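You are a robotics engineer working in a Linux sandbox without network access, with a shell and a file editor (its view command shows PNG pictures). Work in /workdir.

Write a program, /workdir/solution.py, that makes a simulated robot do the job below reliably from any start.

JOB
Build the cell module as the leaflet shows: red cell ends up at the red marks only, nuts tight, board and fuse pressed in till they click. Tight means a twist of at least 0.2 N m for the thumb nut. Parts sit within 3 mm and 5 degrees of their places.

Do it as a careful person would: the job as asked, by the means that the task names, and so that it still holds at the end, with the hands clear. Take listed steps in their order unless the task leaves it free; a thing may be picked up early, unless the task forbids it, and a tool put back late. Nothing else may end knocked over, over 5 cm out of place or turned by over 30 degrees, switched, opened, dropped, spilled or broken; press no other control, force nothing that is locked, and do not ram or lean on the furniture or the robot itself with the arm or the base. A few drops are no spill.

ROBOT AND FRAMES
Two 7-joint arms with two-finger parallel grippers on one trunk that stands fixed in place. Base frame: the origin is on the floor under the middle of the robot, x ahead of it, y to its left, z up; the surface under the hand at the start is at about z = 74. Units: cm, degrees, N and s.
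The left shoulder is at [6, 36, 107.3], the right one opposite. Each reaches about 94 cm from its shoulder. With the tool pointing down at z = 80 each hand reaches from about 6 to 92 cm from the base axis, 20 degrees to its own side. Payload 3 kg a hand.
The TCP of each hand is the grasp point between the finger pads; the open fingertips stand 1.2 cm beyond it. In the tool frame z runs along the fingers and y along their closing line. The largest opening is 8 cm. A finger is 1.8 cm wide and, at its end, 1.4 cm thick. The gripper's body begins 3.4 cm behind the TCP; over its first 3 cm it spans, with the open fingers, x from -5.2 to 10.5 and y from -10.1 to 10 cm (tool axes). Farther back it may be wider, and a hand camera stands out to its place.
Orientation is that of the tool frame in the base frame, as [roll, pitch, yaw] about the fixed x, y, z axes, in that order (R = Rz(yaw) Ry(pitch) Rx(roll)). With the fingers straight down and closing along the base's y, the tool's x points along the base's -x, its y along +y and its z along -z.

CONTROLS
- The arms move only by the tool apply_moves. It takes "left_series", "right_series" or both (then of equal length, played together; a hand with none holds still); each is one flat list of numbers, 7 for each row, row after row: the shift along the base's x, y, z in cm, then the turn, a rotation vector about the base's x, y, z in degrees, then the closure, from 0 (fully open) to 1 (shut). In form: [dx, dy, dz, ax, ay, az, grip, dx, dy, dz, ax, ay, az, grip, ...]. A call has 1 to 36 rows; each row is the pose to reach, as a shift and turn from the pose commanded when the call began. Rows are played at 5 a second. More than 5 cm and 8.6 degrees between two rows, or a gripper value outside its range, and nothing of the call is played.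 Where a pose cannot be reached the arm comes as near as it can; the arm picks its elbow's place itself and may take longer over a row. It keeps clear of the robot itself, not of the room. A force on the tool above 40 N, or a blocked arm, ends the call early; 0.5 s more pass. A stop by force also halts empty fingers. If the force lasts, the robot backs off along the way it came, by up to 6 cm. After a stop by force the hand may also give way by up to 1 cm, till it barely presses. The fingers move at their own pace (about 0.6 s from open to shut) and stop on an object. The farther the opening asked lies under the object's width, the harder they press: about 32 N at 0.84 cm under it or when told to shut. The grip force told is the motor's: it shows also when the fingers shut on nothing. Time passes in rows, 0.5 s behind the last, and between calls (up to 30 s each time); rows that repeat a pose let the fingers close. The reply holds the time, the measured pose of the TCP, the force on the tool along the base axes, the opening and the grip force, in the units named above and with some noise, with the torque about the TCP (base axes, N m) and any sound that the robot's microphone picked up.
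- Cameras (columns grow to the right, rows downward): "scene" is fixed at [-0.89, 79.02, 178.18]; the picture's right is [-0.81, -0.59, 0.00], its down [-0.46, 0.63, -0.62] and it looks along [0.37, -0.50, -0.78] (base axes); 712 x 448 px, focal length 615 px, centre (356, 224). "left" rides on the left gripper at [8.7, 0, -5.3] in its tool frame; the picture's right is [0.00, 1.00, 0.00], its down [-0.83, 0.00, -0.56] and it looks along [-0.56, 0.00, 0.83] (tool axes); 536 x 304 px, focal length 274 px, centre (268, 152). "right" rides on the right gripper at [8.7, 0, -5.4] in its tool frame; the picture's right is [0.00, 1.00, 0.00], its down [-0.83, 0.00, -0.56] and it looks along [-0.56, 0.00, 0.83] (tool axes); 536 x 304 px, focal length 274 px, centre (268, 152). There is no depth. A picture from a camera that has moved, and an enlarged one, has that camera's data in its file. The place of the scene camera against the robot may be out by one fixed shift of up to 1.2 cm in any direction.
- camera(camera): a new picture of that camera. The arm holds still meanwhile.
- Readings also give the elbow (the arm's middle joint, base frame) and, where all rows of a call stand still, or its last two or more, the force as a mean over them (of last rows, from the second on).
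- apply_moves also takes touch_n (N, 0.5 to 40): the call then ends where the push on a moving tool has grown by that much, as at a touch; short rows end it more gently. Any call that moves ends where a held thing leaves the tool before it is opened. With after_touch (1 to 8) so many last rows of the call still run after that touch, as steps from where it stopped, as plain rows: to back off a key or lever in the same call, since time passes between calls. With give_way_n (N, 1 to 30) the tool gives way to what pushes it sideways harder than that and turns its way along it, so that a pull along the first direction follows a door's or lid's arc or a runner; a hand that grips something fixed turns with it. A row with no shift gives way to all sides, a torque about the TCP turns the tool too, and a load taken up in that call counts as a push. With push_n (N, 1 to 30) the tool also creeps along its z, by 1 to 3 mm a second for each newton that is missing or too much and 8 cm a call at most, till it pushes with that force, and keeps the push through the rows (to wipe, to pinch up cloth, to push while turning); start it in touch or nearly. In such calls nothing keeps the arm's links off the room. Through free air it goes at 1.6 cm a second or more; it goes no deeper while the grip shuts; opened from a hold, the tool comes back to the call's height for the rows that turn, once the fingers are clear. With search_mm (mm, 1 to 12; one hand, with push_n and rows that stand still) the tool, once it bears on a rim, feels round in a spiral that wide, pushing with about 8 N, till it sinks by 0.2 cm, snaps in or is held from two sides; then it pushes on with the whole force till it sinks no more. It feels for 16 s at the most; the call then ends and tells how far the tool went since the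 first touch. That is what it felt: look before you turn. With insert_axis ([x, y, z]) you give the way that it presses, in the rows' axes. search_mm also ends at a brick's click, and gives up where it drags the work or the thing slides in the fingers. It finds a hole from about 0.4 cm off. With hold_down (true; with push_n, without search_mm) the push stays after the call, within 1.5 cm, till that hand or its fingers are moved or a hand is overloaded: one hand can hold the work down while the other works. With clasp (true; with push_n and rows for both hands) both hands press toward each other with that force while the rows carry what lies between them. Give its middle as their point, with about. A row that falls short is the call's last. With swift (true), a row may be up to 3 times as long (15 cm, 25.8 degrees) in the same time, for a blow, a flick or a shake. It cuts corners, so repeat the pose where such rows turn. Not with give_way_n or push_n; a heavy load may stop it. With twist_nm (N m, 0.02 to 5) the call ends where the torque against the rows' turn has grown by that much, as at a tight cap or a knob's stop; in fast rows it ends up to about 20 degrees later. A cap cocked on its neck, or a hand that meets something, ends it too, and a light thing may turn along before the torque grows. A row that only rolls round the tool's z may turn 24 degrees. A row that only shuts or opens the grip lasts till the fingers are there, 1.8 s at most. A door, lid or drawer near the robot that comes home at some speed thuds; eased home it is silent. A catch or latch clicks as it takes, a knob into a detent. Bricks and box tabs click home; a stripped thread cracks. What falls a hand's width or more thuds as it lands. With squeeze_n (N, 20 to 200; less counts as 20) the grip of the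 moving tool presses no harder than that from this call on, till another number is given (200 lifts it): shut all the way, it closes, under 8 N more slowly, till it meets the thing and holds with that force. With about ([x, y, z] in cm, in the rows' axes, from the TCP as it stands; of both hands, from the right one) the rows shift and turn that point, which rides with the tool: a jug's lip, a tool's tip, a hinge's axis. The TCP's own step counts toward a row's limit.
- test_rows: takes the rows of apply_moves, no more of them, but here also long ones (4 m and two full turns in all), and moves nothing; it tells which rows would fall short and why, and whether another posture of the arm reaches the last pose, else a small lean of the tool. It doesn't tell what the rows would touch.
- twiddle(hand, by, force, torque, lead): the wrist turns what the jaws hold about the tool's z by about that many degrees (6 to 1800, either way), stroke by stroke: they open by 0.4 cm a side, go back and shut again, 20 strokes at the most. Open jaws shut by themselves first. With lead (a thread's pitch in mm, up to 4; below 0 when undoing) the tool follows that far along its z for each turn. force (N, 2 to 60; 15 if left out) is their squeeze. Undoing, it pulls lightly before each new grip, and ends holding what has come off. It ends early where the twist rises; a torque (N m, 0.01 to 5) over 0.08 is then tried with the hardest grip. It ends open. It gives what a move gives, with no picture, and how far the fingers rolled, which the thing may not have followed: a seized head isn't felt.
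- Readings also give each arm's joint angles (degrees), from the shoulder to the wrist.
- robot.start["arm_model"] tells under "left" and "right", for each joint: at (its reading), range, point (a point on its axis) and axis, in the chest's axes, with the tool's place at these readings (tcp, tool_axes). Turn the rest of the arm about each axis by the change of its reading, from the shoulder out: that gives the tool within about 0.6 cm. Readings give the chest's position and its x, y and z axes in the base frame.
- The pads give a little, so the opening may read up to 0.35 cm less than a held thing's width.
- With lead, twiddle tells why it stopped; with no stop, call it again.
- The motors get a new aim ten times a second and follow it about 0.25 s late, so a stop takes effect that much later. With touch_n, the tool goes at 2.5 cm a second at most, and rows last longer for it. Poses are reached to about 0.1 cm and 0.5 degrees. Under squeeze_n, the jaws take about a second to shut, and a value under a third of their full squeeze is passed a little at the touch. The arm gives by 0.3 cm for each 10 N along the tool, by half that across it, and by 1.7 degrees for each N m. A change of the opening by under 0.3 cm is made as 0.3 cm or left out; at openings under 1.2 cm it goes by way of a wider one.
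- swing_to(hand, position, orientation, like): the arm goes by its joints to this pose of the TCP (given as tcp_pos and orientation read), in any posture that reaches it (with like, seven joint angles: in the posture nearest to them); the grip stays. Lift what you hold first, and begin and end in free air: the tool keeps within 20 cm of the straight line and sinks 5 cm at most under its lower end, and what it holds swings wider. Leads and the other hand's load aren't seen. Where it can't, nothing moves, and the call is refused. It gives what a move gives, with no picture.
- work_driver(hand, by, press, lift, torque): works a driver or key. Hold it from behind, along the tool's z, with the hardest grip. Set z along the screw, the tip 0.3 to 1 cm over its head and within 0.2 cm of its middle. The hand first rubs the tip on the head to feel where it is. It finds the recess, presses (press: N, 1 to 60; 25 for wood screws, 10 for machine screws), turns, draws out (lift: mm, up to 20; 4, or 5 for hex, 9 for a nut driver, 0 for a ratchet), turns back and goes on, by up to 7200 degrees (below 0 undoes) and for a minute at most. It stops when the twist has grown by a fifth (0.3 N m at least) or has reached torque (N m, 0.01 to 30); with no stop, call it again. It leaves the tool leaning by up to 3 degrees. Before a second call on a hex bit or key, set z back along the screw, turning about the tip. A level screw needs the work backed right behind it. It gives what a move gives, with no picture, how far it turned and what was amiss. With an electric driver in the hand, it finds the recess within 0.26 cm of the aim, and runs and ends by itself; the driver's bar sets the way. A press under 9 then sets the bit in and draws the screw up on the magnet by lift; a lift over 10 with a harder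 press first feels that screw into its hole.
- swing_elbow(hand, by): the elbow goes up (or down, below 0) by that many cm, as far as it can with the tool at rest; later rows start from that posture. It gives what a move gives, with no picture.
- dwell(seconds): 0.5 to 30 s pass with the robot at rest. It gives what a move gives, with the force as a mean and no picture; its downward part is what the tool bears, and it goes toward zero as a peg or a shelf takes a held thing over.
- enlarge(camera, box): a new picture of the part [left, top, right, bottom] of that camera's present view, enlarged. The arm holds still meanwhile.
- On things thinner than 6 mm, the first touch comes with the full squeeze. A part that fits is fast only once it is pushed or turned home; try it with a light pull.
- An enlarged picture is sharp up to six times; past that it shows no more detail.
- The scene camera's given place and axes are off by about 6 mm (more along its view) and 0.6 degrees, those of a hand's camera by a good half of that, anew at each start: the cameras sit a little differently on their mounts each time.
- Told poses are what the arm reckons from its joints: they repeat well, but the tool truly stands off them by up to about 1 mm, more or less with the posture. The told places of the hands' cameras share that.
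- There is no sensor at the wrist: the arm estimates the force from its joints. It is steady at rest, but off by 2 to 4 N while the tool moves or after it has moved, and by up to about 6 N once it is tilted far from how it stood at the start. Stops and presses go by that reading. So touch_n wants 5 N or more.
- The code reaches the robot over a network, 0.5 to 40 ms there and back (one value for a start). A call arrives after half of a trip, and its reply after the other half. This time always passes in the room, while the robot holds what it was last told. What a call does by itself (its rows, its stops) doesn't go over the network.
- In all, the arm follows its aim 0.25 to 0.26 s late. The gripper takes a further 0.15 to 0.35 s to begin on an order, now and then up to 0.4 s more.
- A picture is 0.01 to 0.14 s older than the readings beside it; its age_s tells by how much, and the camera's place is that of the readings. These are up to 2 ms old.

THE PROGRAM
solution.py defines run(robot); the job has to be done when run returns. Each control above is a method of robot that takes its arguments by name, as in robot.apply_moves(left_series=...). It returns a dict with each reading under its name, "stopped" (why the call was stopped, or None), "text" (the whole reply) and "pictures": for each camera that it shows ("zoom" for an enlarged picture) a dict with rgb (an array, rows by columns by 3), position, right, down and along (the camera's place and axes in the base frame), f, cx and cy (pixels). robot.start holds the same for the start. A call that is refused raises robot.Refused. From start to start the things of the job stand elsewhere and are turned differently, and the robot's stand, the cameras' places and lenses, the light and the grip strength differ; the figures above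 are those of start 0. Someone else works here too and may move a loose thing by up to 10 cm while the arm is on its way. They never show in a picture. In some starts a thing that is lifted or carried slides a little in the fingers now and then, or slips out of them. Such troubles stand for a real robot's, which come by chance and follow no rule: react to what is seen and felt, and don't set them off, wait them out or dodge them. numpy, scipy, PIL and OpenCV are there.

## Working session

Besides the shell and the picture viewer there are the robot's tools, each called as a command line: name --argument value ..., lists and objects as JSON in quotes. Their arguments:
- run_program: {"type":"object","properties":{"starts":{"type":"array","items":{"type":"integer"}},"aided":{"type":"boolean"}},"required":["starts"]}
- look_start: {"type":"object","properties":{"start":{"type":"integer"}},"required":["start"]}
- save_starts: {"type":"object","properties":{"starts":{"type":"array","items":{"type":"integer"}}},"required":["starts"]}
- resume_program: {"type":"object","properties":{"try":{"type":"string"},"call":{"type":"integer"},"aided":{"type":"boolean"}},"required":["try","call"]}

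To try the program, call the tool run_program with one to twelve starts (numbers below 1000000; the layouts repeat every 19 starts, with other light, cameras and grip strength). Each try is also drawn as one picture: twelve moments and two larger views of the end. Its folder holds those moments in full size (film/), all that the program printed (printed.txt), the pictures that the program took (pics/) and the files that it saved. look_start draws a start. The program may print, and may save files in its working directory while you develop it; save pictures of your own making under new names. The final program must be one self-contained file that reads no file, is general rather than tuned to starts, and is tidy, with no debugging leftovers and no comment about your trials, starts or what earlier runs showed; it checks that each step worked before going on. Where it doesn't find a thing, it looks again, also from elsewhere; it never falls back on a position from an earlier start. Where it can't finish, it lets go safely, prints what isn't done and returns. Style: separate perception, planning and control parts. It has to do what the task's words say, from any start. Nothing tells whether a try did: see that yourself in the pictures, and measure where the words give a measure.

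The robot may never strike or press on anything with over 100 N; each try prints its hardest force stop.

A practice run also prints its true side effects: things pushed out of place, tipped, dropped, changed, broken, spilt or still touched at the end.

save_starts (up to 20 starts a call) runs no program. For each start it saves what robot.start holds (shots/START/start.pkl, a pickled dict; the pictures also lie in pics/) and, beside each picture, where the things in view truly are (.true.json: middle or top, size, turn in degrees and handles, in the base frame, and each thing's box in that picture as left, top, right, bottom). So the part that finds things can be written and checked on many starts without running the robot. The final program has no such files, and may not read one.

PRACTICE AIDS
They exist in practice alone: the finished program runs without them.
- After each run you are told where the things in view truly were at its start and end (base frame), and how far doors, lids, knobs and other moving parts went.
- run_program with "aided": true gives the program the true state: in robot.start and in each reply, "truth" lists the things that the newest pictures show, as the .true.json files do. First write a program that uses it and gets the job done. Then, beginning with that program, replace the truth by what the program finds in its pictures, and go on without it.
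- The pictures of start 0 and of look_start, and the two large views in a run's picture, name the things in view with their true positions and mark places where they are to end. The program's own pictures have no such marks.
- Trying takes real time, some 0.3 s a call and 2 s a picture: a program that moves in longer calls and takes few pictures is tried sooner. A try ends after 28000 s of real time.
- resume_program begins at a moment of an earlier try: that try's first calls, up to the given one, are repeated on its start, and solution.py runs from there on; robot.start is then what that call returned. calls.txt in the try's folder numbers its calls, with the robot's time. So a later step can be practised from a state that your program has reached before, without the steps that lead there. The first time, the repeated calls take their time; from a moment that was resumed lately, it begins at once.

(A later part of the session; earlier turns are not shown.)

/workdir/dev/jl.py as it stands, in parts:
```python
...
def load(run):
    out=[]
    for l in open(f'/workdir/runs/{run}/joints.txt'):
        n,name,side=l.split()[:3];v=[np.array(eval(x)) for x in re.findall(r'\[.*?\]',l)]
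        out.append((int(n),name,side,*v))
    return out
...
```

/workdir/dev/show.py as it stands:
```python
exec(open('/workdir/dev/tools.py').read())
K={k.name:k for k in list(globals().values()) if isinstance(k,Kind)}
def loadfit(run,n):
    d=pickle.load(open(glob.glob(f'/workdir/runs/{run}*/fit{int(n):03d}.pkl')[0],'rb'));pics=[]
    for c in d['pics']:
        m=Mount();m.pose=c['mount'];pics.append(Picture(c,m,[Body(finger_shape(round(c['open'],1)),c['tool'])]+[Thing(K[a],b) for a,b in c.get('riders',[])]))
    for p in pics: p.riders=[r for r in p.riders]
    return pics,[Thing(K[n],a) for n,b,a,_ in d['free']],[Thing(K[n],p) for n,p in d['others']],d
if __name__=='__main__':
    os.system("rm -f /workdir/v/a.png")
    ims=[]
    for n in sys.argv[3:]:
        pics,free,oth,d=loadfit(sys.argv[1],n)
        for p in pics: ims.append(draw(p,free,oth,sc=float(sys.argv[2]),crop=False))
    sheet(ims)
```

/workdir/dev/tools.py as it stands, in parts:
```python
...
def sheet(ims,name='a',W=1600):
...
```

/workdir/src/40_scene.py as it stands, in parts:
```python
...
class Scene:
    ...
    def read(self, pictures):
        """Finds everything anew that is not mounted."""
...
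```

```bash
cd /workdir; cat > dev/t_99.py <<'E'
exec(open('/workdir/dev/tools.py').read())
ims=[]
for n in (73,74,75):
    d=pickle.load(open('/workdir/runs/084_start99/fit%03d.pkl'%n,'rb'))
    for p in d['pics']:
        im=p['rgb'][...,::-1];im=(255*(im/255.)**0.7).astype(np.uint8)
        ims.append(im)
sheet(ims[:6],W=1700)
E
python3 dev/t_99.py; cat src/10_shapes.py; cat src/20_vision.py
```

```text
# ======================================================================================
# Part models
# ======================================================================================

# Colour in even light, and how far its log brightness and its hue may stray.
PAINTS = {
    "table": ((102, 135, 162), 0.55, 0.11), "plate": ((95, 95, 100), 0.45, 0.11),
    "black": ((52, 53, 55), 0.45, 0.12), "wall": ((50, 51, 54), 0.45, 0.14), "hole": ((35, 36, 38), 0.50, 0.20),
    "red": ((172, 52, 52), 0.50, 0.32), "green": ((66, 130, 88), 0.50, 0.19), "pcb": ((35, 80, 52), 0.50, 0.20),
    "silver": ((175, 173, 171), 0.55, 0.14), "steel": ((125, 130, 136), 0.70, 0.14), "fins": ((89, 90, 93), 0.45, 0.11),
    "yellow": ((198, 150, 40), 0.50, 0.32), "brass": ((168, 124, 36), 0.60, 0.32),
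    "orange": ((205, 105, 56), 0.40, 0.20), "copper": ((200, 118, 72), 0.50, 0.22), "blue": ((56, 94, 160), 0.40, 0.15),
    "white": ((192, 189, 185), 0.30, 0.10), "tray": ((130, 128, 126), 0.40, 0.10), "rim": ((140, 139, 137), 0.50, 0.10),
    "paper": ((205, 200, 194), 0.45, 0.12), "unknown": ((100, 100, 100), 9.0, 9.0),
}
PAINT_INDEX = {name: index for index, name in enumerate(PAINTS)}
PAINT_RGB = np.array([paint[0] for paint in PAINTS.values()], float)
PAINT_SPREAD = np.array([(brightness, hue, hue) for _, brightness, hue in PAINTS.values()], np.float32)
VAGUE = np.isin(list(PAINTS), ["wall", "steel", "rim", "unknown"])  # only strong hues show an edge beside these
FILM = 0.004

Prism = namedtuple("Prism", "outline low high paint pose sharp", defaults=[True])


def box(x0, x1, y0, y1, low, high, paint, corner=0.0, pose=None):
    """A block; its upright edges may be rounded."""
    corners = [(x1, y1), (x0, y1), (x0, y0), (x1, y0)]
    outline = corners
    if corner:
        outline = []
        for quarter, (x, y) in enumerate(corners):
            angles = np.radians(90 * quarter + np.linspace(0, 90, 4))
            middle = np.array([x, y]) - corner * np.sign([np.cos(angles[1]), np.sin(angles[1])])
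            outline += list(middle + corner * np.column_stack([np.cos(angles), np.sin(angles)]))
    return Prism(np.array(outline, float), low, high, paint, np.eye(4) if pose is None else pose)


def disc(x, y, radius, low, high, paint):
    sides = 24 if radius > 0.8 else 16
    angles = np.arange(sides) * 2 * np.pi / sides
    radius = radius * 3 / (1 + 2 * np.cos(np.pi / sides))
    return Prism(np.column_stack([x + radius * np.cos(angles), y + radius * np.sin(angles)]), low, high, paint, np.eye(4))


def blunt(*prisms):
    """Prisms that hide what lies behind them, but whose own edges are too faint to fit to."""
    return [prism._replace(sharp=False) for prism in prisms]


def strung(start, end, spacing):
    count = max(1, round(length(end - start) / spacing))
    return start + (end - start) * (np.arange(count)[:, None] + 0.5) / count


class Shape:
    """A rigid union of convex prisms, with points sampled along its edges."""

    def __init__(self, prisms, spacing=0.25):
        self.prisms = prisms
        self.paint = np.array([PAINT_INDEX[prism.paint] for prism in prisms])
        self.solid = np.array([prism.high - prism.low > 0.05 for prism in prisms])
        most = max(len(prism.outline) for prism in prisms) + 2
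        self.normals = np.zeros((len(prisms), most, 3))
        self.offsets = np.full((len(prisms), most), 1e6)
        corners, edges, wire = [], [], []
        for index, prism in enumerate(prisms):
            count = len(prism.outline)
            low, high = (apply(prism.pose, np.column_stack([prism.outline, np.full(count, z)]))
                         for z in (prism.low, prism.high))
            up = prism.pose[:3, 2]
            sides = unit(np.cross(np.roll(low, -1, 0) - low, up))
            self.normals[index, :count + 2] = np.vstack([sides, up, -up])
            self.offsets[index, :count + 2] = np.append((sides * low).sum(1), [up @ high[0], -up @ low[0]])
            corners.append(np.vstack([low, high]))
            own = [(high[i - 1], high[i], up, sides[i - 1], False) for i in range(count)]
            if self.solid[index]:
                own += [(low[i - 1], low[i], -up, sides[i - 1], False) for i in range(count)]
                own += [(low[i], high[i], sides[i - 1], sides[i], True) for i in range(count)]
                wire += [corners[-1]] + [strung(start, end, 0.7) for start, end, *_ in own]
            if prism.sharp and not VAGUE[self.paint[index]]:
                edges += own
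        self.wire = np.vstack(wire)
        self.low, self.high = self.wire.min(0), self.wire.max(0)
        self.bounds = np.array(list(itertools.product(*zip(self.low, self.high))))
        self.radius = np.linalg.norm(self.wire, axis=1).max()
        self.centres = np.array([(c.min(0) + c.max(0)) / 2 for c in corners])
        self.radii = np.array([np.linalg.norm(c - m, axis=1).max() for c, m in zip(corners, self.centres)])
        self.edges = edges
        samples = [(point, unit(end - start), *faces) for start, end, *faces in edges
                   for point in strung(start, end, spacing)]
        if samples:
            self.points, self.tangents, self.face_a, self.face_b, self.upright = map(np.array, zip(*samples))

    def cast(self, origin, rays):
        """For unit rays from one origin: distance to the first hit, its paint and its normal."""
        depth, paint, normal = np.full(len(rays), np.inf), np.zeros(len(rays), int), np.zeros((len(rays), 3))
        towards = self.centres - origin
        along = rays @ towards.T
        ray, prism = np.nonzero((towards ** 2).sum(1) - along ** 2 < self.radii ** 2)
        if not len(ray):
            return depth, paint, normal
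        slope = np.einsum("pkj,pj->pk", self.normals[prism], rays[ray])
        reach = (self.offsets - self.normals @ origin)[prism] / np.where(np.abs(slope) < 1e-9, 1e-9, slope)
        entries = np.where(slope <= -1e-9, reach, -np.inf)
        enter, leave = entries.max(1), np.where(slope > -1e-9, reach, np.inf).min(1)
        hits = np.nonzero((enter < leave) & (enter > 0))[0]
        hits = hits[np.argsort(-enter[hits])]
        depth[ray[hits]] = enter[hits]
        paint[ray[hits]] = self.paint[prism[hits]]
        normal[ray[hits]] = self.normals[prism[hits], entries[hits].argmax(1)]
        return depth, paint, normal

    def skin(self):
        """Some hundred points spread evenly over the outside, with their paints and normals."""
        random, found = np.random.default_rng(0), []
        middle, size = (self.low + self.high) / 2, length(self.high - self.low) / 2
        for eye in middle + 20 * size * unit(random.normal(size=(100, 3))):
            rays = unit(middle + random.uniform(-size, size, (100, 3)) - eye)
            depth, paint, normal = self.cast(eye, rays)
            hit = np.isfinite(depth)
            found.append((eye + depth[hit, None] * rays[hit], paint[hit], normal[hit]))
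        points, paints, normals = (np.concatenate(column) for column in zip(*found))
        chosen = random.permutation(len(points))[:240]
        return points[chosen], paints[chosen], normals[chosen]

    def clearance(self, points, most):
        """A lower bound of the nearest point's distance from the shape, up to most; negative inside it."""
        points = points[((points > self.low - most) & (points < self.high + most)).all(1)]
        near = np.linalg.norm(points[:, None] - self.centres, axis=2) < self.radii + most
        point, prism = np.nonzero(near & self.solid)
        heights = np.einsum("pkj,pj->pk", self.normals[prism], points[point]) - self.offsets[prism]
        return heights.max(1).min(initial=most)

# ======================================================================================
# Perception: pictures and model fitting
# ======================================================================================

def colour_space(rgb):
    """Log colours as (damped brightness, red-green, yellow-blue): shadows change little in it."""
    mix = np.array([[0.35, 0.35, 0.35], [0.707, -0.707, 0.0], [0.408, 0.408, -0.816]], np.float32)
    return np.log(np.asarray(rgb, np.float32) + 14.0) @ mix.T


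def shaded(paint, upward):
    """The colour of paints, given by index, on faces whose normals point that far upward."""
    return colour_space(PAINT_RGB[paint] * (0.55 + 0.45 * np.clip(upward, 0, 1))[..., None])


def nudged(pose, step):
    """The pose moved by a shift (cm) and a turn (degrees) in its own axes."""
    return pose @ shift(*step[:3]) @ turn(*step[3:])


def offset_from(origin, pose):
    relative = inverse(origin) @ pose
    return np.append(relative[:3, 3], rotation_between(np.eye(4), relative))


class Body:
    """A shape at a pose."""

    def __init__(self, shape, pose):
        self.shape, self.pose = shape, pose

    @property
    def position(self):
        return self.pose[:3, 3]


def outline(body):
    """The corners of the box round a body."""
    return apply(body.pose, body.shape.bounds)


def lowest(body):
    return apply(body.pose, body.shape.wire)[:, 2].min()


def separation(first, second, most=1.0):
    """The gap between two bodies, up to most; negative where they overlap."""
    if length(first.position - second.position) > first.shape.radius + second.shape.radius + most:
        return most
    return min(one.shape.clearance(apply(inverse(one.pose) @ other.pose, other.shape.wire), most)
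               for one, other in ((first, second), (second, first)))


def doubt(pose, spreads, pivot=None):
    """Spreads along and about the outer axes as a covariance of steps in the pose's own axes."""
    effect = np.eye(6)
    if pivot is not None:
        effect[:3, 3:] = np.radians(np.cross(np.eye(3), pose[:3, 3] - pivot)).T
    effect = np.kron(np.eye(2), pose[:3, :3].T) @ effect
    return effect @ np.diag(np.square(spreads)) @ effect.T


class Lost(Exception):
    """Something is not where it was last seen."""


class Mount:
    """How a hand camera truly sits, as a pose relative to its told place."""

    def __init__(self):
        self.pose = np.eye(4)


def told_pose(data):
    """Where a picture's camera is said to be; it looks along its z."""
    pose = shift(*data["position"])
    pose[:3, :3] = Rotation.from_matrix(np.column_stack([data["right"], data["down"], data["along"]])).as_matrix()
    return pose


class Picture:
    """A hand camera's picture, with the bodies that ride on the hand at that moment."""

    def __init__(self, data, mount, riders=()):
        self.rgb, self.mount, self.riders = np.asarray(data["rgb"]), mount, list(riders)
        self.focal, self.centre = float(data["f"]), np.array([data["cx"], data["cy"]], float)
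        self.size = np.array(self.rgb.shape[1::-1])
        self.told = told_pose(data)
        self.colours = colour_space(self.rgb)
        self._blurred = {}

    @property
    def pose(self):
        return self.told @ self.mount.pose

    def project(self, points):
        local = apply(inverse(self.pose), points)
        return self.centre + self.focal * local[..., :2] / np.maximum(local[..., 2:], 1e-3)

    def rays(self, pixels):
        flat = (np.asarray(pixels, float) - self.centre) / self.focal
        return unit(np.concatenate([flat, np.ones_like(flat[..., :1])], -1)) @ self.pose[:3, :3].T

    def on_level(self, pixels, z):
        """Where the pixels' rays meet the level plane at height z."""
        origin, rays = self.pose[:3, 3], self.rays(pixels)
        return origin + rays * (z - origin[2]) / np.minimum(rays[..., 2:], -1e-3)

    def shows(self, pixels, margin=0.0):
        return ((pixels > margin) & (pixels < self.size - margin)).all(-1)

    def sample(self, pixels, blur):
        blur = round(blur * 2) / 2
        if blur not in self._blurred:
            self._blurred[blur] = cv2.GaussianBlur(self.colours, (0, 0), blur)
        grid = (pixels - 0.5).astype(np.float32)
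        return cv2.remap(self._blurred[blur], grid[..., 0], grid[..., 1], cv2.INTER_LINEAR,
                         borderMode=cv2.BORDER_REPLICATE)

    def trace(self, pixels, bodies):
        """What the model shows at the pixels: depth, paint and the upward part of the normal."""
        origin, rays = self.pose[:3, 3], self.rays(pixels)
        depth = (TABLE_Z - origin[2]) / np.minimum(rays[:, 2], -1e-3)
        paint, upward = np.full(len(rays), PAINT_INDEX["table"]), np.ones(len(rays))
        for body in [*bodies, *self.riders]:
            back = inverse(body.pose)
            its_depth, its_paint, normal = body.shape.cast(apply(back, origin), rays @ back[:3, :3].T)
            nearer = its_depth < depth
            depth[nearer], paint[nearer] = its_depth[nearer], its_paint[nearer]
            upward[nearer] = normal[nearer] @ body.pose[2, :3]
        return depth, paint, upward


class Edges:
    """The edge points of a body that a picture should show, with the colour step across each."""

    MOST = 700

    def __init__(self, picture, body, others):
        self.picture, self.body = picture, body
        shape = body.shape
        eye = apply(inverse(body.pose), picture.pose[:3, 3])
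        sight = eye - shape.points
        front_a, front_b = (sight * shape.face_a).sum(1) > 0, (sight * shape.face_b).sum(1) > 0
        chosen = np.nonzero(np.where(shape.upright, front_a != front_b, front_a | front_b))[0]
        chosen = chosen[picture.shows(picture.project(apply(body.pose, shape.points[chosen])), 4)]
        self.index = chosen[::len(chosen) // (2 * self.MOST) + 1]
        pixels, normals = self.locate()
        bodies = [body] + [other for other in others if other is not body]
        depth, paint, upward = picture.trace(np.vstack([pixels - 1.2 * normals, pixels + 1.2 * normals]), bodies)
        before, after = np.split(shaded(paint, upward), 2)
        own_depth = np.linalg.norm(sight[self.index], axis=1)
        slack = 0.1 + 5 * own_depth / picture.focal + 0.6 * shape.upright[self.index]
        nearest = np.minimum(*np.split(depth, 2))
        touches = np.minimum(*np.split(np.abs(depth - np.tile(own_depth, 2)), 2)) < slack
        step = after - before
        step[np.logical_or(*np.split(paint == PAINT_INDEX["fins"], 2)), 0] = 0.0  # bare metal may be of any brightness
        vague, unknown = (np.logical_or(*np.split(flags, 2)) for flags in (VAGUE[paint], paint == PAINT_INDEX["unknown"]))
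        known = ~vague | (~unknown & (np.linalg.norm(step[:, 1:], axis=1) > 0.35))
        usable = known & touches & (nearest > own_depth - slack) & (np.linalg.norm(step, axis=1) > 0.25)
        same_paint = np.equal(*np.split(paint, 2))
        self.index, self.step = self.index[usable], step[usable]
        self.before_room = (np.maximum(*np.split(depth, 2)) > 4 * own_depth + 30)[usable]  # which is of any colour
        self.trust = np.where(same_paint, 0.3, 1.0)[usable]

    def locate(self):
        shape, pose = self.body.shape, self.body.pose
        points = shape.points[self.index]
        pixels = self.picture.project(apply(pose, points))
        along = unit(self.picture.project(apply(pose, points + 0.01 * shape.tangents[self.index])) - pixels)
        return pixels, along[:, ::-1] * [1, -1]

    def match(self, reach):
        """Looks across each edge point, up to reach pixels either way, for its colour step."""
        pixels, self.normals = self.locate()
        self.found, self.targets = np.zeros(len(pixels), bool), pixels
        if not len(pixels):
            return
        stride = max(0.5, reach / 16)
        offsets = np.arange(-np.ceil(reach / stride) - 2, np.ceil(reach / stride) + 3) * stride
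        blur = max(1.0, stride)
        profile = self.picture.sample(pixels[:, None] + offsets[:, None] * self.normals[:, None], blur)
        slope = (profile[:, 2:] - profile[:, :-2]) * (2.5 * blur / (2 * stride))
        response = np.einsum("nkc,nc->nk", slope, unit(self.step))
        response *= np.clip(response / (np.linalg.norm(slope, axis=2) + 1e-6), 0, 1)
        response[self.before_room] = np.linalg.norm(slope[self.before_room], axis=2)
        left, middle, right = response[:, :-2], response[:, 1:-1], response[:, 2:]
        offsets = offsets[2:-2]
        enough = np.minimum(0.12 * np.linalg.norm(self.step, axis=1, keepdims=True), 0.1) + 0.02
        peaks = (middle >= left) & (middle > right) & (middle > enough)
        best = np.where(peaks, np.sqrt(np.abs(middle)) * np.exp(-0.5 * (offsets / reach) ** 2), 0).argmax(1)
        pick = np.arange(len(best)), best
        bend = np.minimum(left[pick] - 2 * middle[pick] + right[pick], -1e-9)
        distance = offsets[best] + stride * np.clip(0.5 * (left[pick] - right[pick]) / bend, -1, 1)
        self.found, self.targets = peaks[pick], pixels + distance[:, None] * self.normals

    def errors(self):
        """The pixel errors of the matched points, and their slopes by a step of the body and of the camera."""
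        points = self.body.shape.points[self.index]
        relative = inverse(self.picture.pose) @ self.body.pose
        seen = apply(relative, points)
        flat = seen[:, :2] / seen[:, 2:]
        error = ((self.targets - self.picture.centre - self.picture.focal * flat) * self.normals).sum(1)
        pull = np.column_stack([self.normals, -(self.normals * flat).sum(1)]) * self.picture.focal / seen[:, 2:]
        own_pull = pull @ relative[:3, :3]
        by_body = np.hstack([own_pull, np.radians(np.cross(points, own_pull))])
        return error, by_body, -np.hstack([pull, np.radians(np.cross(seen, pull))])

    def support(self, pixels=1.5):
        """Weight of the edge points that the picture confirms, and of all that it should show."""
        self.match(2 * pixels)
        good = self.found & (np.abs(self.errors()[0]) < pixels)
        return self.trust[good].sum(), self.trust.sum()


def fit(pictures, spreads, others=(), reach=0.6, rounds=6, gauges=()):
    """Moves bodies and camera mounts until the models' edges lie on those in the pictures.

    spreads maps each thing that may move to the doubt about its present pose (three shifts, three
    turns, in its own axes); reach is how far off it may be at first. gauges are further pictures,
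    each with a body whose pose is known. Returns the share of the expected edges that the pictures confirm.
    """
    things = list(spreads)
    bodies = [thing for thing in things if isinstance(thing, Body)]
    priors = [thing.pose for thing in things]
    stiffness = block_diag(*(np.linalg.inv(spread if np.ndim(spread) == 2 else np.diag(np.square(spread)))
                             for spread in spreads.values()))
    for number in range(rounds):
        if number % 2 == 0:
            sets = [Edges(picture, body, [*bodies, *others]) for picture in pictures for body in bodies]
            sets += [Edges(picture, body, ()) for picture, body in gauges]
        scales = []
        for edges in sets:
            widest = max(3.0, reach * edges.picture.focal / length(edges.body.position - edges.picture.pose[:3, 3]))
            scales.append(widest * (3.0 / widest) ** min(1.0, number / max(1, rounds - 2)))
            edges.match(scales[-1])
        for softness in (0.6, 0.35, 0.2):
            matrix = stiffness.copy()
            vector = -stiffness @ np.concatenate([offset_from(p, t.pose) for p, t in zip(priors, things)])
            for edges, scale in zip(sets, scales):
                error, by_body, by_camera = edges.errors()
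                slopes = np.zeros((len(error), 6 * len(things)))
                for thing in (edges.body, edges.picture.mount):
                    if thing in spreads:
                        slopes[:, 6 * things.index(thing):][:, :6] = by_body if thing is edges.body else by_camera
                weight = edges.found * edges.trust / (1 + (error / (softness * scale)) ** 2) ** 2 / (0.5 * scale) ** 2
                matrix += slopes.T @ (slopes * weight[:, None])
                vector += slopes.T @ (weight * error)
            for thing, step in zip(things, np.linalg.solve(matrix, vector).reshape(-1, 6)):
                thing.pose = nudged(thing.pose, step)
    return agreement(pictures, bodies, others)


def agreement(pictures, bodies, others=(), tolerance=0.06):
    """The share of the bodies' expected edges that the pictures show within the tolerance."""
    confirmed, expected = 0.0, 0.0
    for picture, body in itertools.product(pictures, bodies):
        pixels = max(1.2, tolerance * picture.focal / length(body.position - picture.pose[:3, 3]))
        good, total = Edges(picture, body, [*bodies, *others]).support(pixels)
        confirmed, expected = confirmed + good, expected + total
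    return confirmed / max(expected, 15.0)
```

View /workdir/v/a.png

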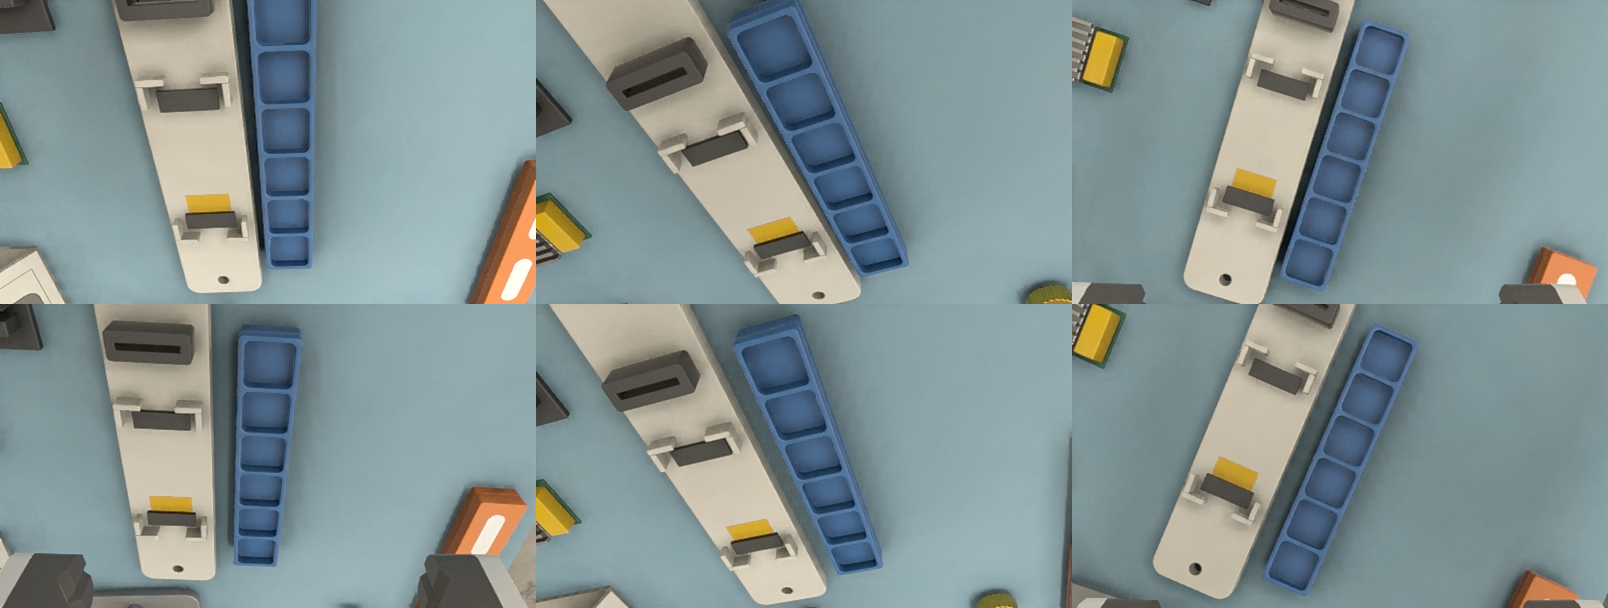

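```bash
cd /workdir; sed -n 1,94p src/40_scene.py; grep -n "def levelled" -A22 src/50_plan.py; ls runs/084_start99/state*.pkl | tail -22 | tr '\n' ' '
```

```text
MOUNT_DOUBT = [0.3, 0.3, 0.5, 0.3, 0.3, 0.3]
ALL_CELLS = Shape([box(-8.6, 8.6, -3.1, 3.1, CELL_FOOT, CELL_FOOT + CELL_LENGTH, "unknown")])
OVER_SEATS = Shape([box(-11.3, 11.3, -3.3, 3.3, 1.5, 14.0, "unknown")])


class Scene:
    """What is known of the table and the things on it."""

    def __init__(self):
        self.low = self.high = None
        self.room, self.loose, self.mounted = [], [], {}
        self.shunned = []  # spots of the table on which a thing could not be put down
        self.cramped = []  # places of things beside which the fingers met something
        self.leaflet = self.base = self.tray = self.stand = None

    def set_table(self, low, high):
        """Keeps the hands off the wall behind the table and off whatever stands beside it."""
        self.low, self.high = low, high
        zones = [box(high[0] + 0.5, high[0] + 20, low[1] - 20, high[1] + 20, 0, 60, "unknown"),
                 box(low[0], high[0], low[1] - 25, low[1] - 3.4, 0, 12, "unknown"),
                 box(low[0], high[0], high[1] + 3.4, high[1] + 25, 0, 8, "unknown")]
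        self.room = [Body(Shape([zone]), shift(z=TABLE_Z)) for zone in zones]

    def things(self, *without):
        fixed = [self.leaflet, self.base, self.tray, self.stand]
        return [thing for thing in [*fixed, *self.mounted, *self.loose] if thing and thing not in without]

    def mount(self, thing, seat):
        thing.pose, thing.seat = seat.pose(self), seat
        self.mounted[thing] = inverse(self.base.pose) @ thing.pose

    def empty(self, seats):
        return [seat for seat in seats if not any(thing.seat is seat for thing in self.mounted)]

    def unmount(self, thing):
        del self.mounted[thing]
        thing.seat = None
        self.loose.append(thing)

    def in_the_way(self):
        """The loose things that reach into the room over the seats."""
        room = Body(OVER_SEATS, self.base.pose)
        return [thing for thing in self.loose if separation(thing, room) < 0]

    def note_places(self):
        """Keeps the mounted parts where they were measured on the base; the pockets tell that best for the cells."""
        self.mounted = {thing: thing.seat.relative if thing.kind is CELL else inverse(self.base.pose) @ thing.pose
                        for thing in self.mounted}
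        self.keep_together(self.base)

    def keep_together(self, leader):
        """Moves the whole module along with one of its parts."""
        self.base.pose = leader.pose @ inverse(self.mounted.get(leader, np.eye(4)))
        for thing, relative in self.mounted.items():
            thing.pose = self.base.pose @ relative

    def mounted_of(self, kind):
        return [thing for thing in self.mounted if thing.kind is kind]

    def lying_on_top(self):
        """The strips or the bar, while nothing holds them down or covers them."""
        if self.mounted_of(NUT) or self.in_the_way():
            return []
        return self.mounted_of(BAR) or self.mounted_of(SHORT_STRIP) + self.mounted_of(LONG_STRIP)

    def brink(self, spots):
        """Grows from 0 for spots of the table that are far from its open edges."""
        inside = np.minimum(np.min(spots - self.low, axis=-1), self.high[1] - spots[..., 1])
        return np.maximum(14.0 - inside, 0.0) ** 2 / 16

    def floor(self, pose):
        """The height over the table of what a thing would stand on there."""
        on_tray = self.tray and (np.abs(apply(inverse(self.tray.pose), pose[:3, 3])[:2]) < TRAY.shape.high[:2]).all()
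        return TRAY_FLOOR if on_tray else 0.0

    def module_kind(self, vague=()):
        """The base with all that is mounted on it, as one kind. The edges of the vague kinds are left out."""
        prisms = [prism._replace(pose=relative @ prism.pose, sharp=prism.sharp and thing.kind not in vague)
                  for thing, relative in self.mounted.items() for prism in thing.shape.prisms]
        return Kind("module", BASE.shape.prisms + prisms, spacing=0.25) if prisms else BASE

    def read_frame(self, pictures):
        """Finds the table, the leaflet and the module. Gives the search, to go on with."""
        finder = Finder(pictures)
        self.set_table(*finder.find_table())
        self.leaflet, module = (next(iter(finder.find(kind, 1, least_share=0.1)), None) for kind in (LEAFLET, self.module_kind()))
        if self.mounted and not module:  # something may cover it
            covered = Thing(self.module_kind(), self.base.pose)
            if fit(pictures, {covered: resting_doubt(covered, 0.3)}, finder.drawn) > 0.2:
                module = covered
                finder.add(module)
        if not self.leaflet or not module:
            raise Lost("the base" if self.leaflet else "the leaflet")
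302:def levelled(thing):
303-    """The thing as it would rest on a level top at the origin, turned as little as it takes."""
304-    pose = shift(*-thing.position) @ thing.pose
305-    if thing.kind is CELL and is_lying(thing):
306-        pose = aligning(pose[:3, 2], pose[:3, 2] * [1, 1, 0]) @ pose
307-    else:
308-        axis = np.abs(pose[2, :3]).argmax()
309-        pose = aligning(pose[:3, axis] * np.sign(pose[2, axis]), UP) @ pose
310-    return raised(pose, -lowest(Body(thing.shape, pose)))
311-
312-
313-class Seat(namedtuple("Seat", "name kind support relative entry catch", defaults=[0.0])):
314-    """The place of a part, relative to its support. The part first meets that entry cm above its place.
315-    One that has to be turned or pressed home rests catch cm above it until then."""
316-
317-    def holder(self, scene):
318-        return scene.base if self.support is BASE else scene.stand if self.support is STAND else scene.mounted_of(BAR)[0]
319-
320-    def is_open(self, scene):
321-        """Whether its support is there and nothing is mounted in it."""
322-        return bool(scene.empty([self]) and (self.support is not BAR or scene.mounted_of(BAR)))
323-
324-    def pose(self, scene):
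runs/084_start99/state0409.pkl runs/084_start99/state0433.pkl runs/084_start99/state0460.pkl runs/084_start99/state0464.pkl runs/084_start99/state0488.pkl runs/084_start99/state0514.pkl runs/084_start99/state0539.pkl runs/084_start99/state0556.pkl runs/084_start99/state0583.pkl runs/084_start99/state0599.pkl runs/084_start99/state0626.pkl runs/084_start99/state0642.pkl runs/084_start99/state0666.pkl runs/084_start99/state0676.pkl runs/084_start99/state0703.pkl runs/084_start99/state0730.pkl runs/084_start99/state0740.pkl runs/084_start99/state0764.pkl runs/084_start99/state0774.pkl runs/084_start99/state0801.pkl runs/084_start99/state0811.pkl runs/084_start99/state0816.pkl 
```

```bash
cd /workdir; grep -h "astray" runs/0[6-8]*/log.txt | grep -v "astray cell" | sed 's/np.float64//g; s/array//g; s/  */ /g' | cut -c1-230 | wc -l; grep "astray" runs/0[6-8]*/log.txt | grep -v "astray cell" | sed 's/np.float64//g; s/array//g; s/  */ /g; s/runs.//; s/.log.txt//' | cut -c1-200 | grep -v "084_start99" | tail -70
```

```text
36
061_start42: astray long strip [(False, ([ 63.9, -13. , 79.7]), 33, 5299, (0.8)), (False, ([ 63.9, -13. , 79.7]), 33, 5272, (0.8)), (True, ([ 65.5, -12.5, 74. ]), 0, 1612, (0.33))]
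061_start42: astray long strip [(False, ([ 63.9, -13. , 79.8]), 34, 4983, (0.81)), (False, ([ 63.9, -13. , 79.7]), 34, 4999, (0.82)), (True, ([ 66. , -12.5, 74. ]), 0, 1543, (0.31))]
061_start43: astray clamp bar [(False, ([ 51.1, -22.2, 76. ]), 178, 11151, (0.95)), (False, ([ 51.1, -22.2, 75.9]), 177, 11162, (0.98)), (True, ([ 51.1, -22.3, 74.1]), 0, 10270, (0.5))]
061_start46: astray board [(False, ([ 64.2, -43.6, 75.8]), 12, 2363, (0.77)), (False, ([ 64.2, -43.6, 75.8]), 12, 2368, (0.8)), (True, ([ 64.8, -43.8, 74. ]), 0, 2199, (0.54))]
061_start48: astray short strip [(False, ([ 44. , -11.1, 75.2]), 11, 1943, (0.4)), (False, ([ 43.9, -11. , 74. ]), 1, 2174, (0.51)), (True, ([ 44.3, -11. , 74. ]), 0, 2653, (0.46))]
061_start48: astray nut [(False, ([38.2, -2.8, 74.3]), 49, 312, (0.58)), (True, ([37.3, -2.9, 74. ]), 0, 334, (0.49))]
061_start48: astray short strip [(False, ([ 44.5, -11. , 74.1]), 22, 2171, (0.58)), (False, ([ 44.1, -11. , 74. ]), 7, 2267, (0.49)), (True, ([ 44.3, -11. , 74. ]), 0, 2497, (0.45))]
061_start48: astray nut [(False, ([37.9, -2.6, 74.3]), 42, 311, (0.58)), (True, ([37.3, -2.9, 74. ]), 0, 338, (0.49))]
061_start48: astray clamp bar [(False, ([56.3, 0.6, 82.5]), 1, 15150, (0.59)), (False, ([56.5, 0.6, 83.4]), 178, 12889, (0.44)), (True, ([56.4, 0.6, 82.5]), 0, 17310, (0.54))]
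061_start48: astray nut [(False, ([37.6, -3.6, 75. ]), 77, 246, (0.32)), (False, ([38.5, 2.7, 74.3]), 43, 295, (0.58)), (True, ([37.8, 2.4, 74. ]), 0, 322, (0.5)), (True, ([37.3, -2.9, 74. ]), 0, 292,
061_start48: astray nut [(False, ([37.6, -3.6, 75. ]), 77, 246, (0.32)), (True, ([37.3, -2.9, 74. ]), 0, 292, (0.49))]
070_start64: astray nut [(False, ([46.8, -2. , 73.4]), 17, 295, (0.67)), (False, ([61.2, -8.2, 75.7]), 38, 57, (0.5)), (True, ([46.6, -2.2, 73.9]), 0, 264, (0.5))]
070_start65: astray board [(False, ([ 70.9, -39.5, 75.4]), 178, 1936, (0.89)), (False, ([35. , -4.8, 81.5]), 12, 1967, (0.37)), (True, ([ 89.3, -30.5, 74. ]), 0, 414, (0.43))]
070_start65: astray board [(False, ([ 70.9, -39.5, 75.4]), 178, 1655, (0.89)), (False, ([34.6, -5.7, 89.4]), 7, 2630, (0.01))]
070_start65: astray board [(False, ([ 70.9, -39.4, 75.4]), 179, 2141, (0.89)), (False, ([35.6, -4.5, 84. ]), 46, 967, (0.43))]
072_start1008: astray nut [(False, ([38.9, 11.4, 74. ]), 34, 309, (0.51)), (False, ([39.9, 4.1, 75.3]), 134, 275, (0.44)), (True, ([39.4, 11.7, 74. ]), 0, 368, (0.44)), (True, ([39.4, 4.1, 74. ]), 0, 
072_start1008: astray nut [(False, ([39.9, 4.1, 75.3]), 134, 275, (0.44)), (True, ([39.4, 4.1, 74. ]), 0, 332, (0.46))]
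072_start1008: astray nut [(False, ([39. , 11.4, 74. ]), 28, 332, (0.6)), (True, ([39.4, 11.7, 73.9]), 0, 406, (0.48))]
072_start1008: astray nut [(False, ([39.5, 3.8, 73.9]), 21, 309, (0.58)), (False, ([39.4, 11.4, 73.9]), 21, 335, (0.56)), (True, ([39.4, 11.7, 73.9]), 0, 406, (0.54)), (True, ([39.4, 4. , 74. ]), 0, 3
072_start1008: astray nut [(False, ([39.5, 3.8, 73.9]), 21, 309, (0.58)), (True, ([39.4, 4. , 74. ]), 0, 374, (0.55))]
075_start77: astray nut [(False, ([39.8, 4. , 75.6]), 136, 215, (0.37)), (False, ([38.9, 11.2, 74. ]), 27, 225, (0.55)), (True, ([39.3, 11.6, 74. ]), 0, 275, (0.52)), (True, ([39.2, 4. , 74. ]), 0, 28
075_start77: astray nut [(False, ([38.9, 11.2, 74. ]), 27, 225, (0.55)), (True, ([39.3, 11.6, 74. ]), 0, 275, (0.52))]
083_start81: astray nut [(False, ([54.8, -3.2, 74.1]), 48, 534, (0.72)), (True, ([55.5, -3.2, 73.9]), 0, 615, (0.55))]
083_start85: astray short strip [(False, ([ 41.9, -44.6, 74.7]), 122, 2047, (0.83)), (False, ([ 41.3, -45.1, 75.4]), 152, 2040, (0.89)), (True, ([ 41.6, -44.9, 74. ]), 0, 1432, (0.47))]
083_start85: astray short strip [(False, ([ 41.9, -44.6, 75. ]), 128, 2243, (0.66)), (False, ([ 41.2, -45.1, 75.5]), 148, 2164, (0.85)), (True, ([ 41.5, -44.9, 74. ]), 0, 1612, (0.54))]
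083_start85: astray short strip [(False, ([ 41.2, -45. , 75.6]), 152, 1941, (0.85)), (False, ([ 41.2, -45.2, 75.3]), 152, 1994, (0.87)), (True, ([ 41.6, -45.1, 74. ]), 0, 1526, (0.49))]
083_start85: astray short strip [(False, ([ 41.3, -45.2, 75.4]), 151, 2058, (0.84)), (False, ([ 41. , -44.7, 77. ]), 133, 1805, (0.6)), (True, ([ 41.5, -45. , 74. ]), 0, 1478, (0.47))]
083_start85: astray short strip [(False, ([ 41.2, -45.2, 75.4]), 143, 2157, (0.79)), (False, ([ 41.2, -45.1, 75.6]), 151, 2144, (0.86)), (True, ([ 41.5, -44.9, 74. ]), 0, 1574, (0.51))]
083_start85: astray short strip [(False, ([ 52.9, -20.8, 74.9]), 20, 3116, (0.74)), (False, ([ 52.9, -20.8, 74.9]), 22, 3101, (0.75)), (True, ([ 52.7, -21. , 74. ]), 0, 2491, (0.53))]
```

```bash
cd /workdir; cat dev/refit.py; grep -n "short strip" runs/083_start85/log.txt | cut -c1-170 | head -40; sed -n 556,584p runs/084_start99/calls.txt | cut -c1-120
```

```text
# refit.py RUN scale n...: repeats saved fits with the present models
import sys;A=sys.argv[1:];sys.argv=['x'];__name__='x'
exec(open('/workdir/dev/show.py').read());os.system("rm -f /workdir/v/a.png")
ims=[]
for n in A[2:]:
    pics,free,oth,d=loadfit(A[0],n)
    for b,f in zip(free,d['free']): b.pose=f[1]
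    sh=fit(pics,{b:f[3] for b,f in zip(free,d['free'])},oth,d['reach'],8)
    print(n,'%.2f'%sh,[(b.kind.name,b.position,offset_from(f[1],b.pose)) for b,f in zip(free,d['free'])][-1])
    ims+=[draw(p,free,oth,sc=float(A[1]),crop=False) for p in pics]
sheet(ims,W=1300)
32:   loose [('clamp bar', 57.8, -38.8, 74.0, 0), ('long strip', 42.3, -22.9, 74.2, 0), ('short strip', 46.6, -40.8, 74.0, 0), ('cell', 64.3, 8.1, 77.9, 0), ('cell', 63.8
56:   loose [('clamp bar', 57.8, -38.8, 74.0, 0), ('long strip', 42.3, -22.8, 74.3, 0), ('short strip', 46.6, -40.8, 74.0, 0), ('cell', 61.7, 2.7, 75.3, 89), ('cell', 64.
73:   loose [('clamp bar', 57.8, -38.8, 74.0, 0), ('long strip', 42.3, -22.9, 74.1, 0), ('short strip', 46.6, -40.8, 74.0, 0), ('cell', 61.7, 2.7, 75.3, 89), ('cell', 64.
162:  strange 0.0  [93]  look short strip 1 share 0.68 [-0.07 -0.11 -0.01] [ 46.52 -40.89  73.99] 0 [0.67]
165:Looking again for the short strip, which slipped out of the fingers.
168:   astray short strip [(False, array([ 41.9, -44.6,  74.7]), 122, 2047, np.float64(0.83)), (False, array([ 41.3, -45.1,  75.4]), 152, 2040, np.float64(0.89)), (True, 
169:   loose [('clamp bar', 57.8, -38.8, 74.0, 0), ('long strip', 42.3, -22.9, 74.2, 0), ('board', 64.7, -31.1, 74.0, 0), ('fuse', 78.3, -49.1, 74.4, 86), ('nut', 46.5, 1
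171:  strange 0.0  [94]  look short strip 3 share 0.59 [ 0.07 -0.04  0.02] [ 42.01 -44.66  75.95] 123 [0.83]
174:Looking again for the room round the short strip.
177:   astray short strip [(False, array([ 41.9, -44.6,  75. ]), 128, 2243, np.float64(0.66)), (False, array([ 41.2, -45.1,  75.5]), 148, 2164, np.float64(0.85)), (True, 
178:   loose [('clamp bar', 57.8, -38.8, 74.0, 1), ('long strip', 42.3, -22.8, 74.3, 0), ('board', 64.8, -31.1, 74.0, 0), ('fuse', 78.2, -49.1, 74.5, 86), ('nut', 45.6, -
180:Looking again for a way to take the short strip.
183:   astray short strip [(False, array([ 41.2, -45. ,  75.6]), 152, 1941, np.float64(0.85)), (False, array([ 41.2, -45.2,  75.3]), 152, 1994, np.float64(0.87)), (True, 
184:   loose [('clamp bar', 57.8, -38.8, 74.0, 1), ('long strip', 42.3, -22.8, 74.3, 0), ('board', 64.7, -31.1, 74.0, 0), ('fuse', 78.3, -49.1, 74.4, 86), ('nut', 46.5, 1
186:  strange 0.0  [95]  look short strip 3 share 0.41 [-0.46 -0.45  0.06] [ 40.74 -45.63  75.88] 127 [0.85]
188:Looking again for a way to take the short strip.
191:   astray short strip [(False, array([ 41.3, -45.2,  75.4]), 151, 2058, np.float64(0.84)), (False, array([ 41. , -44.7,  77. ]), 133, 1805, np.float64(0.6)), (True, a
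192:   loose [('clamp bar', 57.8, -38.8, 74.1, 1), ('long strip', 42.3, -22.8, 74.3, 0), ('board', 64.8, -31.1, 74.0, 0), ('fuse', 78.3, -49.1, 74.4, 86), ('nut', 46.4, 1
194:  strange 0.0  [96]  look short strip 3 share 0.39 [-0.59 -0.34  0.  ] [ 40.7  -45.57  75.91] 127 [0.85]
196:Looking again for a way to take the short strip.
199:   astray short strip [(False, array([ 41.2, -45.2,  75.4]), 143, 2157, np.float64(0.79)), (False, array([ 41.2, -45.1,  75.6]), 151, 2144, np.float64(0.86)), (True, 
200:   loose [('clamp bar', 57.8, -38.8, 74.1, 1), ('long strip', 42.3, -22.9, 74.1, 0), ('board', 64.8, -31.1, 74.0, 0), ('fuse', 78.2, -49.0, 74.6, 86), ('nut', 45.6, -
202:  strange 0.0  [97]  look short strip 3 share 0.43 [-0.47 -0.44 -0.1 ] [ 40.7 -45.6  75.9] 127 [0.85]
207:Looking again for the short strip in the other hand.
212:   astray short strip [(False, array([ 52.9, -20.8,  74.9]), 20, 3116, np.float64(0.74)), (False, array([ 52.9, -20.8,  74.9]), 22, 3101, np.float64(0.75)), (True, ar
213:   loose [('clamp bar', 57.8, -38.8, 74.1, 1), ('long strip', 42.3, -22.9, 74.2, 0), ('board', 64.8, -31.1, 74.0, 0), ('fuse', 78.3, -49.1, 74.4, 86), ('nut', 46.5, 1
215:  strange 0.0  [99]  look short strip 3 share 0.72 [-0.01  0.01 -0.45] [ 52.86 -20.77  74.45] 21 [0.77]
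221:  strange 0.0  [109]  look short strip 3 share 0.61 [ 0.34 -0.05  0.04] [ 50.34 -24.72  74.04] 0 [0.71]
226:  [112]  inspect 2 0.85 short strip [ 0.02  0.04 -0.18 -0.03 -0.1  -0.1 ]
556 942.3 s dwell
557 943.0 s apply_moves
558 943.7 s apply_moves
559 946.2 s dwell
560 946.2 s test_rows
561 950.1 s apply_moves
562 951.0 s swing_to
563 951.1 s test_rows
564 954.4 s apply_moves
565 954.4 s camera
566 954.4 s test_rows
567 956.7 s apply_moves
568 956.7 s camera
569 956.7 s test_rows
570 958.7 s apply_moves
571 958.7 s camera
572 958.7 s test_rows
573 961.0 s apply_moves
574 962.0 s swing_to
575 962.0 s test_rows
576 965.6 s apply_moves
577 965.6 s camera
578 965.6 s test_rows
579 967.9 s apply_moves
580 967.9 s camera
581 967.9 s test_rows
582 969.9 s apply_moves
583 969.9 s camera
584 992.4 s test_rows
```

```bash
cd /workdir; ls dev; sed -n 1,30p dev/show.py; cat dev/fault.sh; cat dev/res.sh; ls runs/084_start99/pics/*.png | tail -75 | head -22 | xargs -n1 basename | tr '\n' ' '; ls runs/084_start99/pics | wc -l; grep -c -E "camera|enlarge" runs/084_start99/calls.txt
```

```text
build.sh
ed.py
fault.sh
h1.py
h2.py
h3.py
h4.py
h5.py
h6.py
h_common.py
holds.sh
jl.py
lib0.py
lint.py
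log.sh
m1r.pkl
m2.py
m3.py
m_base.py
meas.py
mont.py
refit.py
res.sh
s1.py
s2.py
scenes.pkl
show.py
show2.py
stats.py
sum.sh
t_99.py
t_ba.py
t_base.py
t_base2.py
t_cell.py
t_col.py
t_fing.py
t_held.py
t_hem.py
t_hit.py
t_l2.py
t_leaf.py
t_plan.py
t_ref.py
t_scenes.py
t_shove.py
t_stuck.py
t_stuck2.py
t_stuck3.py
t_survey.py
t_tmp.py
t_x.py
tools.py
exec(open('/workdir/dev/tools.py').read())
K={k.name:k for k in list(globals().values()) if isinstance(k,Kind)}
def loadfit(run,n):
    d=pickle.load(open(glob.glob(f'/workdir/runs/{run}*/fit{int(n):03d}.pkl')[0],'rb'));pics=[]
    for c in d['pics']:
        m=Mount();m.pose=c['mount'];pics.append(Picture(c,m,[Body(finger_shape(round(c['open'],1)),c['tool'])]+[Thing(K[a],b) for a,b in c.get('riders',[])]))
    for p in pics: p.riders=[r for r in p.riders]
    return pics,[Thing(K[n],a) for n,b,a,_ in d['free']],[Thing(K[n],p) for n,p in d['others']],d
if __name__=='__main__':
    os.system("rm -f /workdir/v/a.png")
    ims=[]
    for n in sys.argv[3:]:
        pics,free,oth,d=loadfit(sys.argv[1],n)
        for p in pics: ims.append(draw(p,free,oth,sc=float(sys.argv[2]),crop=False))
    sheet(ims)
#!/bin/bash
# fault.sh RUNDIR N more "('nut','lean',90,10)"
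cd /workdir; cat dev/h4.py dev/h2.py > dev/h5.py; dev/res.sh $1 $2 $3 h5 | grep -v "UNDEFINED FAULT"; echo "FAULT=$4" >> solution.py
#!/bin/bash
# res.sh RUNDIR N [more seats] [harness]: build for resume_program
cd /workdir; f=runs/$1/state$(printf %04d $2).pkl
k=$(python3 -c "import pickle;print(len(pickle.load(open('$f','rb'))['mounted']))")
dev/build.sh ${4:-h2} $((k+${3:-1})) $f | grep -v "UNDEFINED PRE"
511_left.png 517_left.png 520_left.png 523_left.png 529_right.png 532_right.png 535_right.png 543_zoom.png 546_zoom.png 549_zoom.png 558_zoom.png 567_left.png 568_zoom.png 578_zoom.png 579_zoom.png 582_zoom.png 588_zoom.png 595_right.png 596_zoom.png 615_left.png 618_left.png 621_left.png 380
187
```

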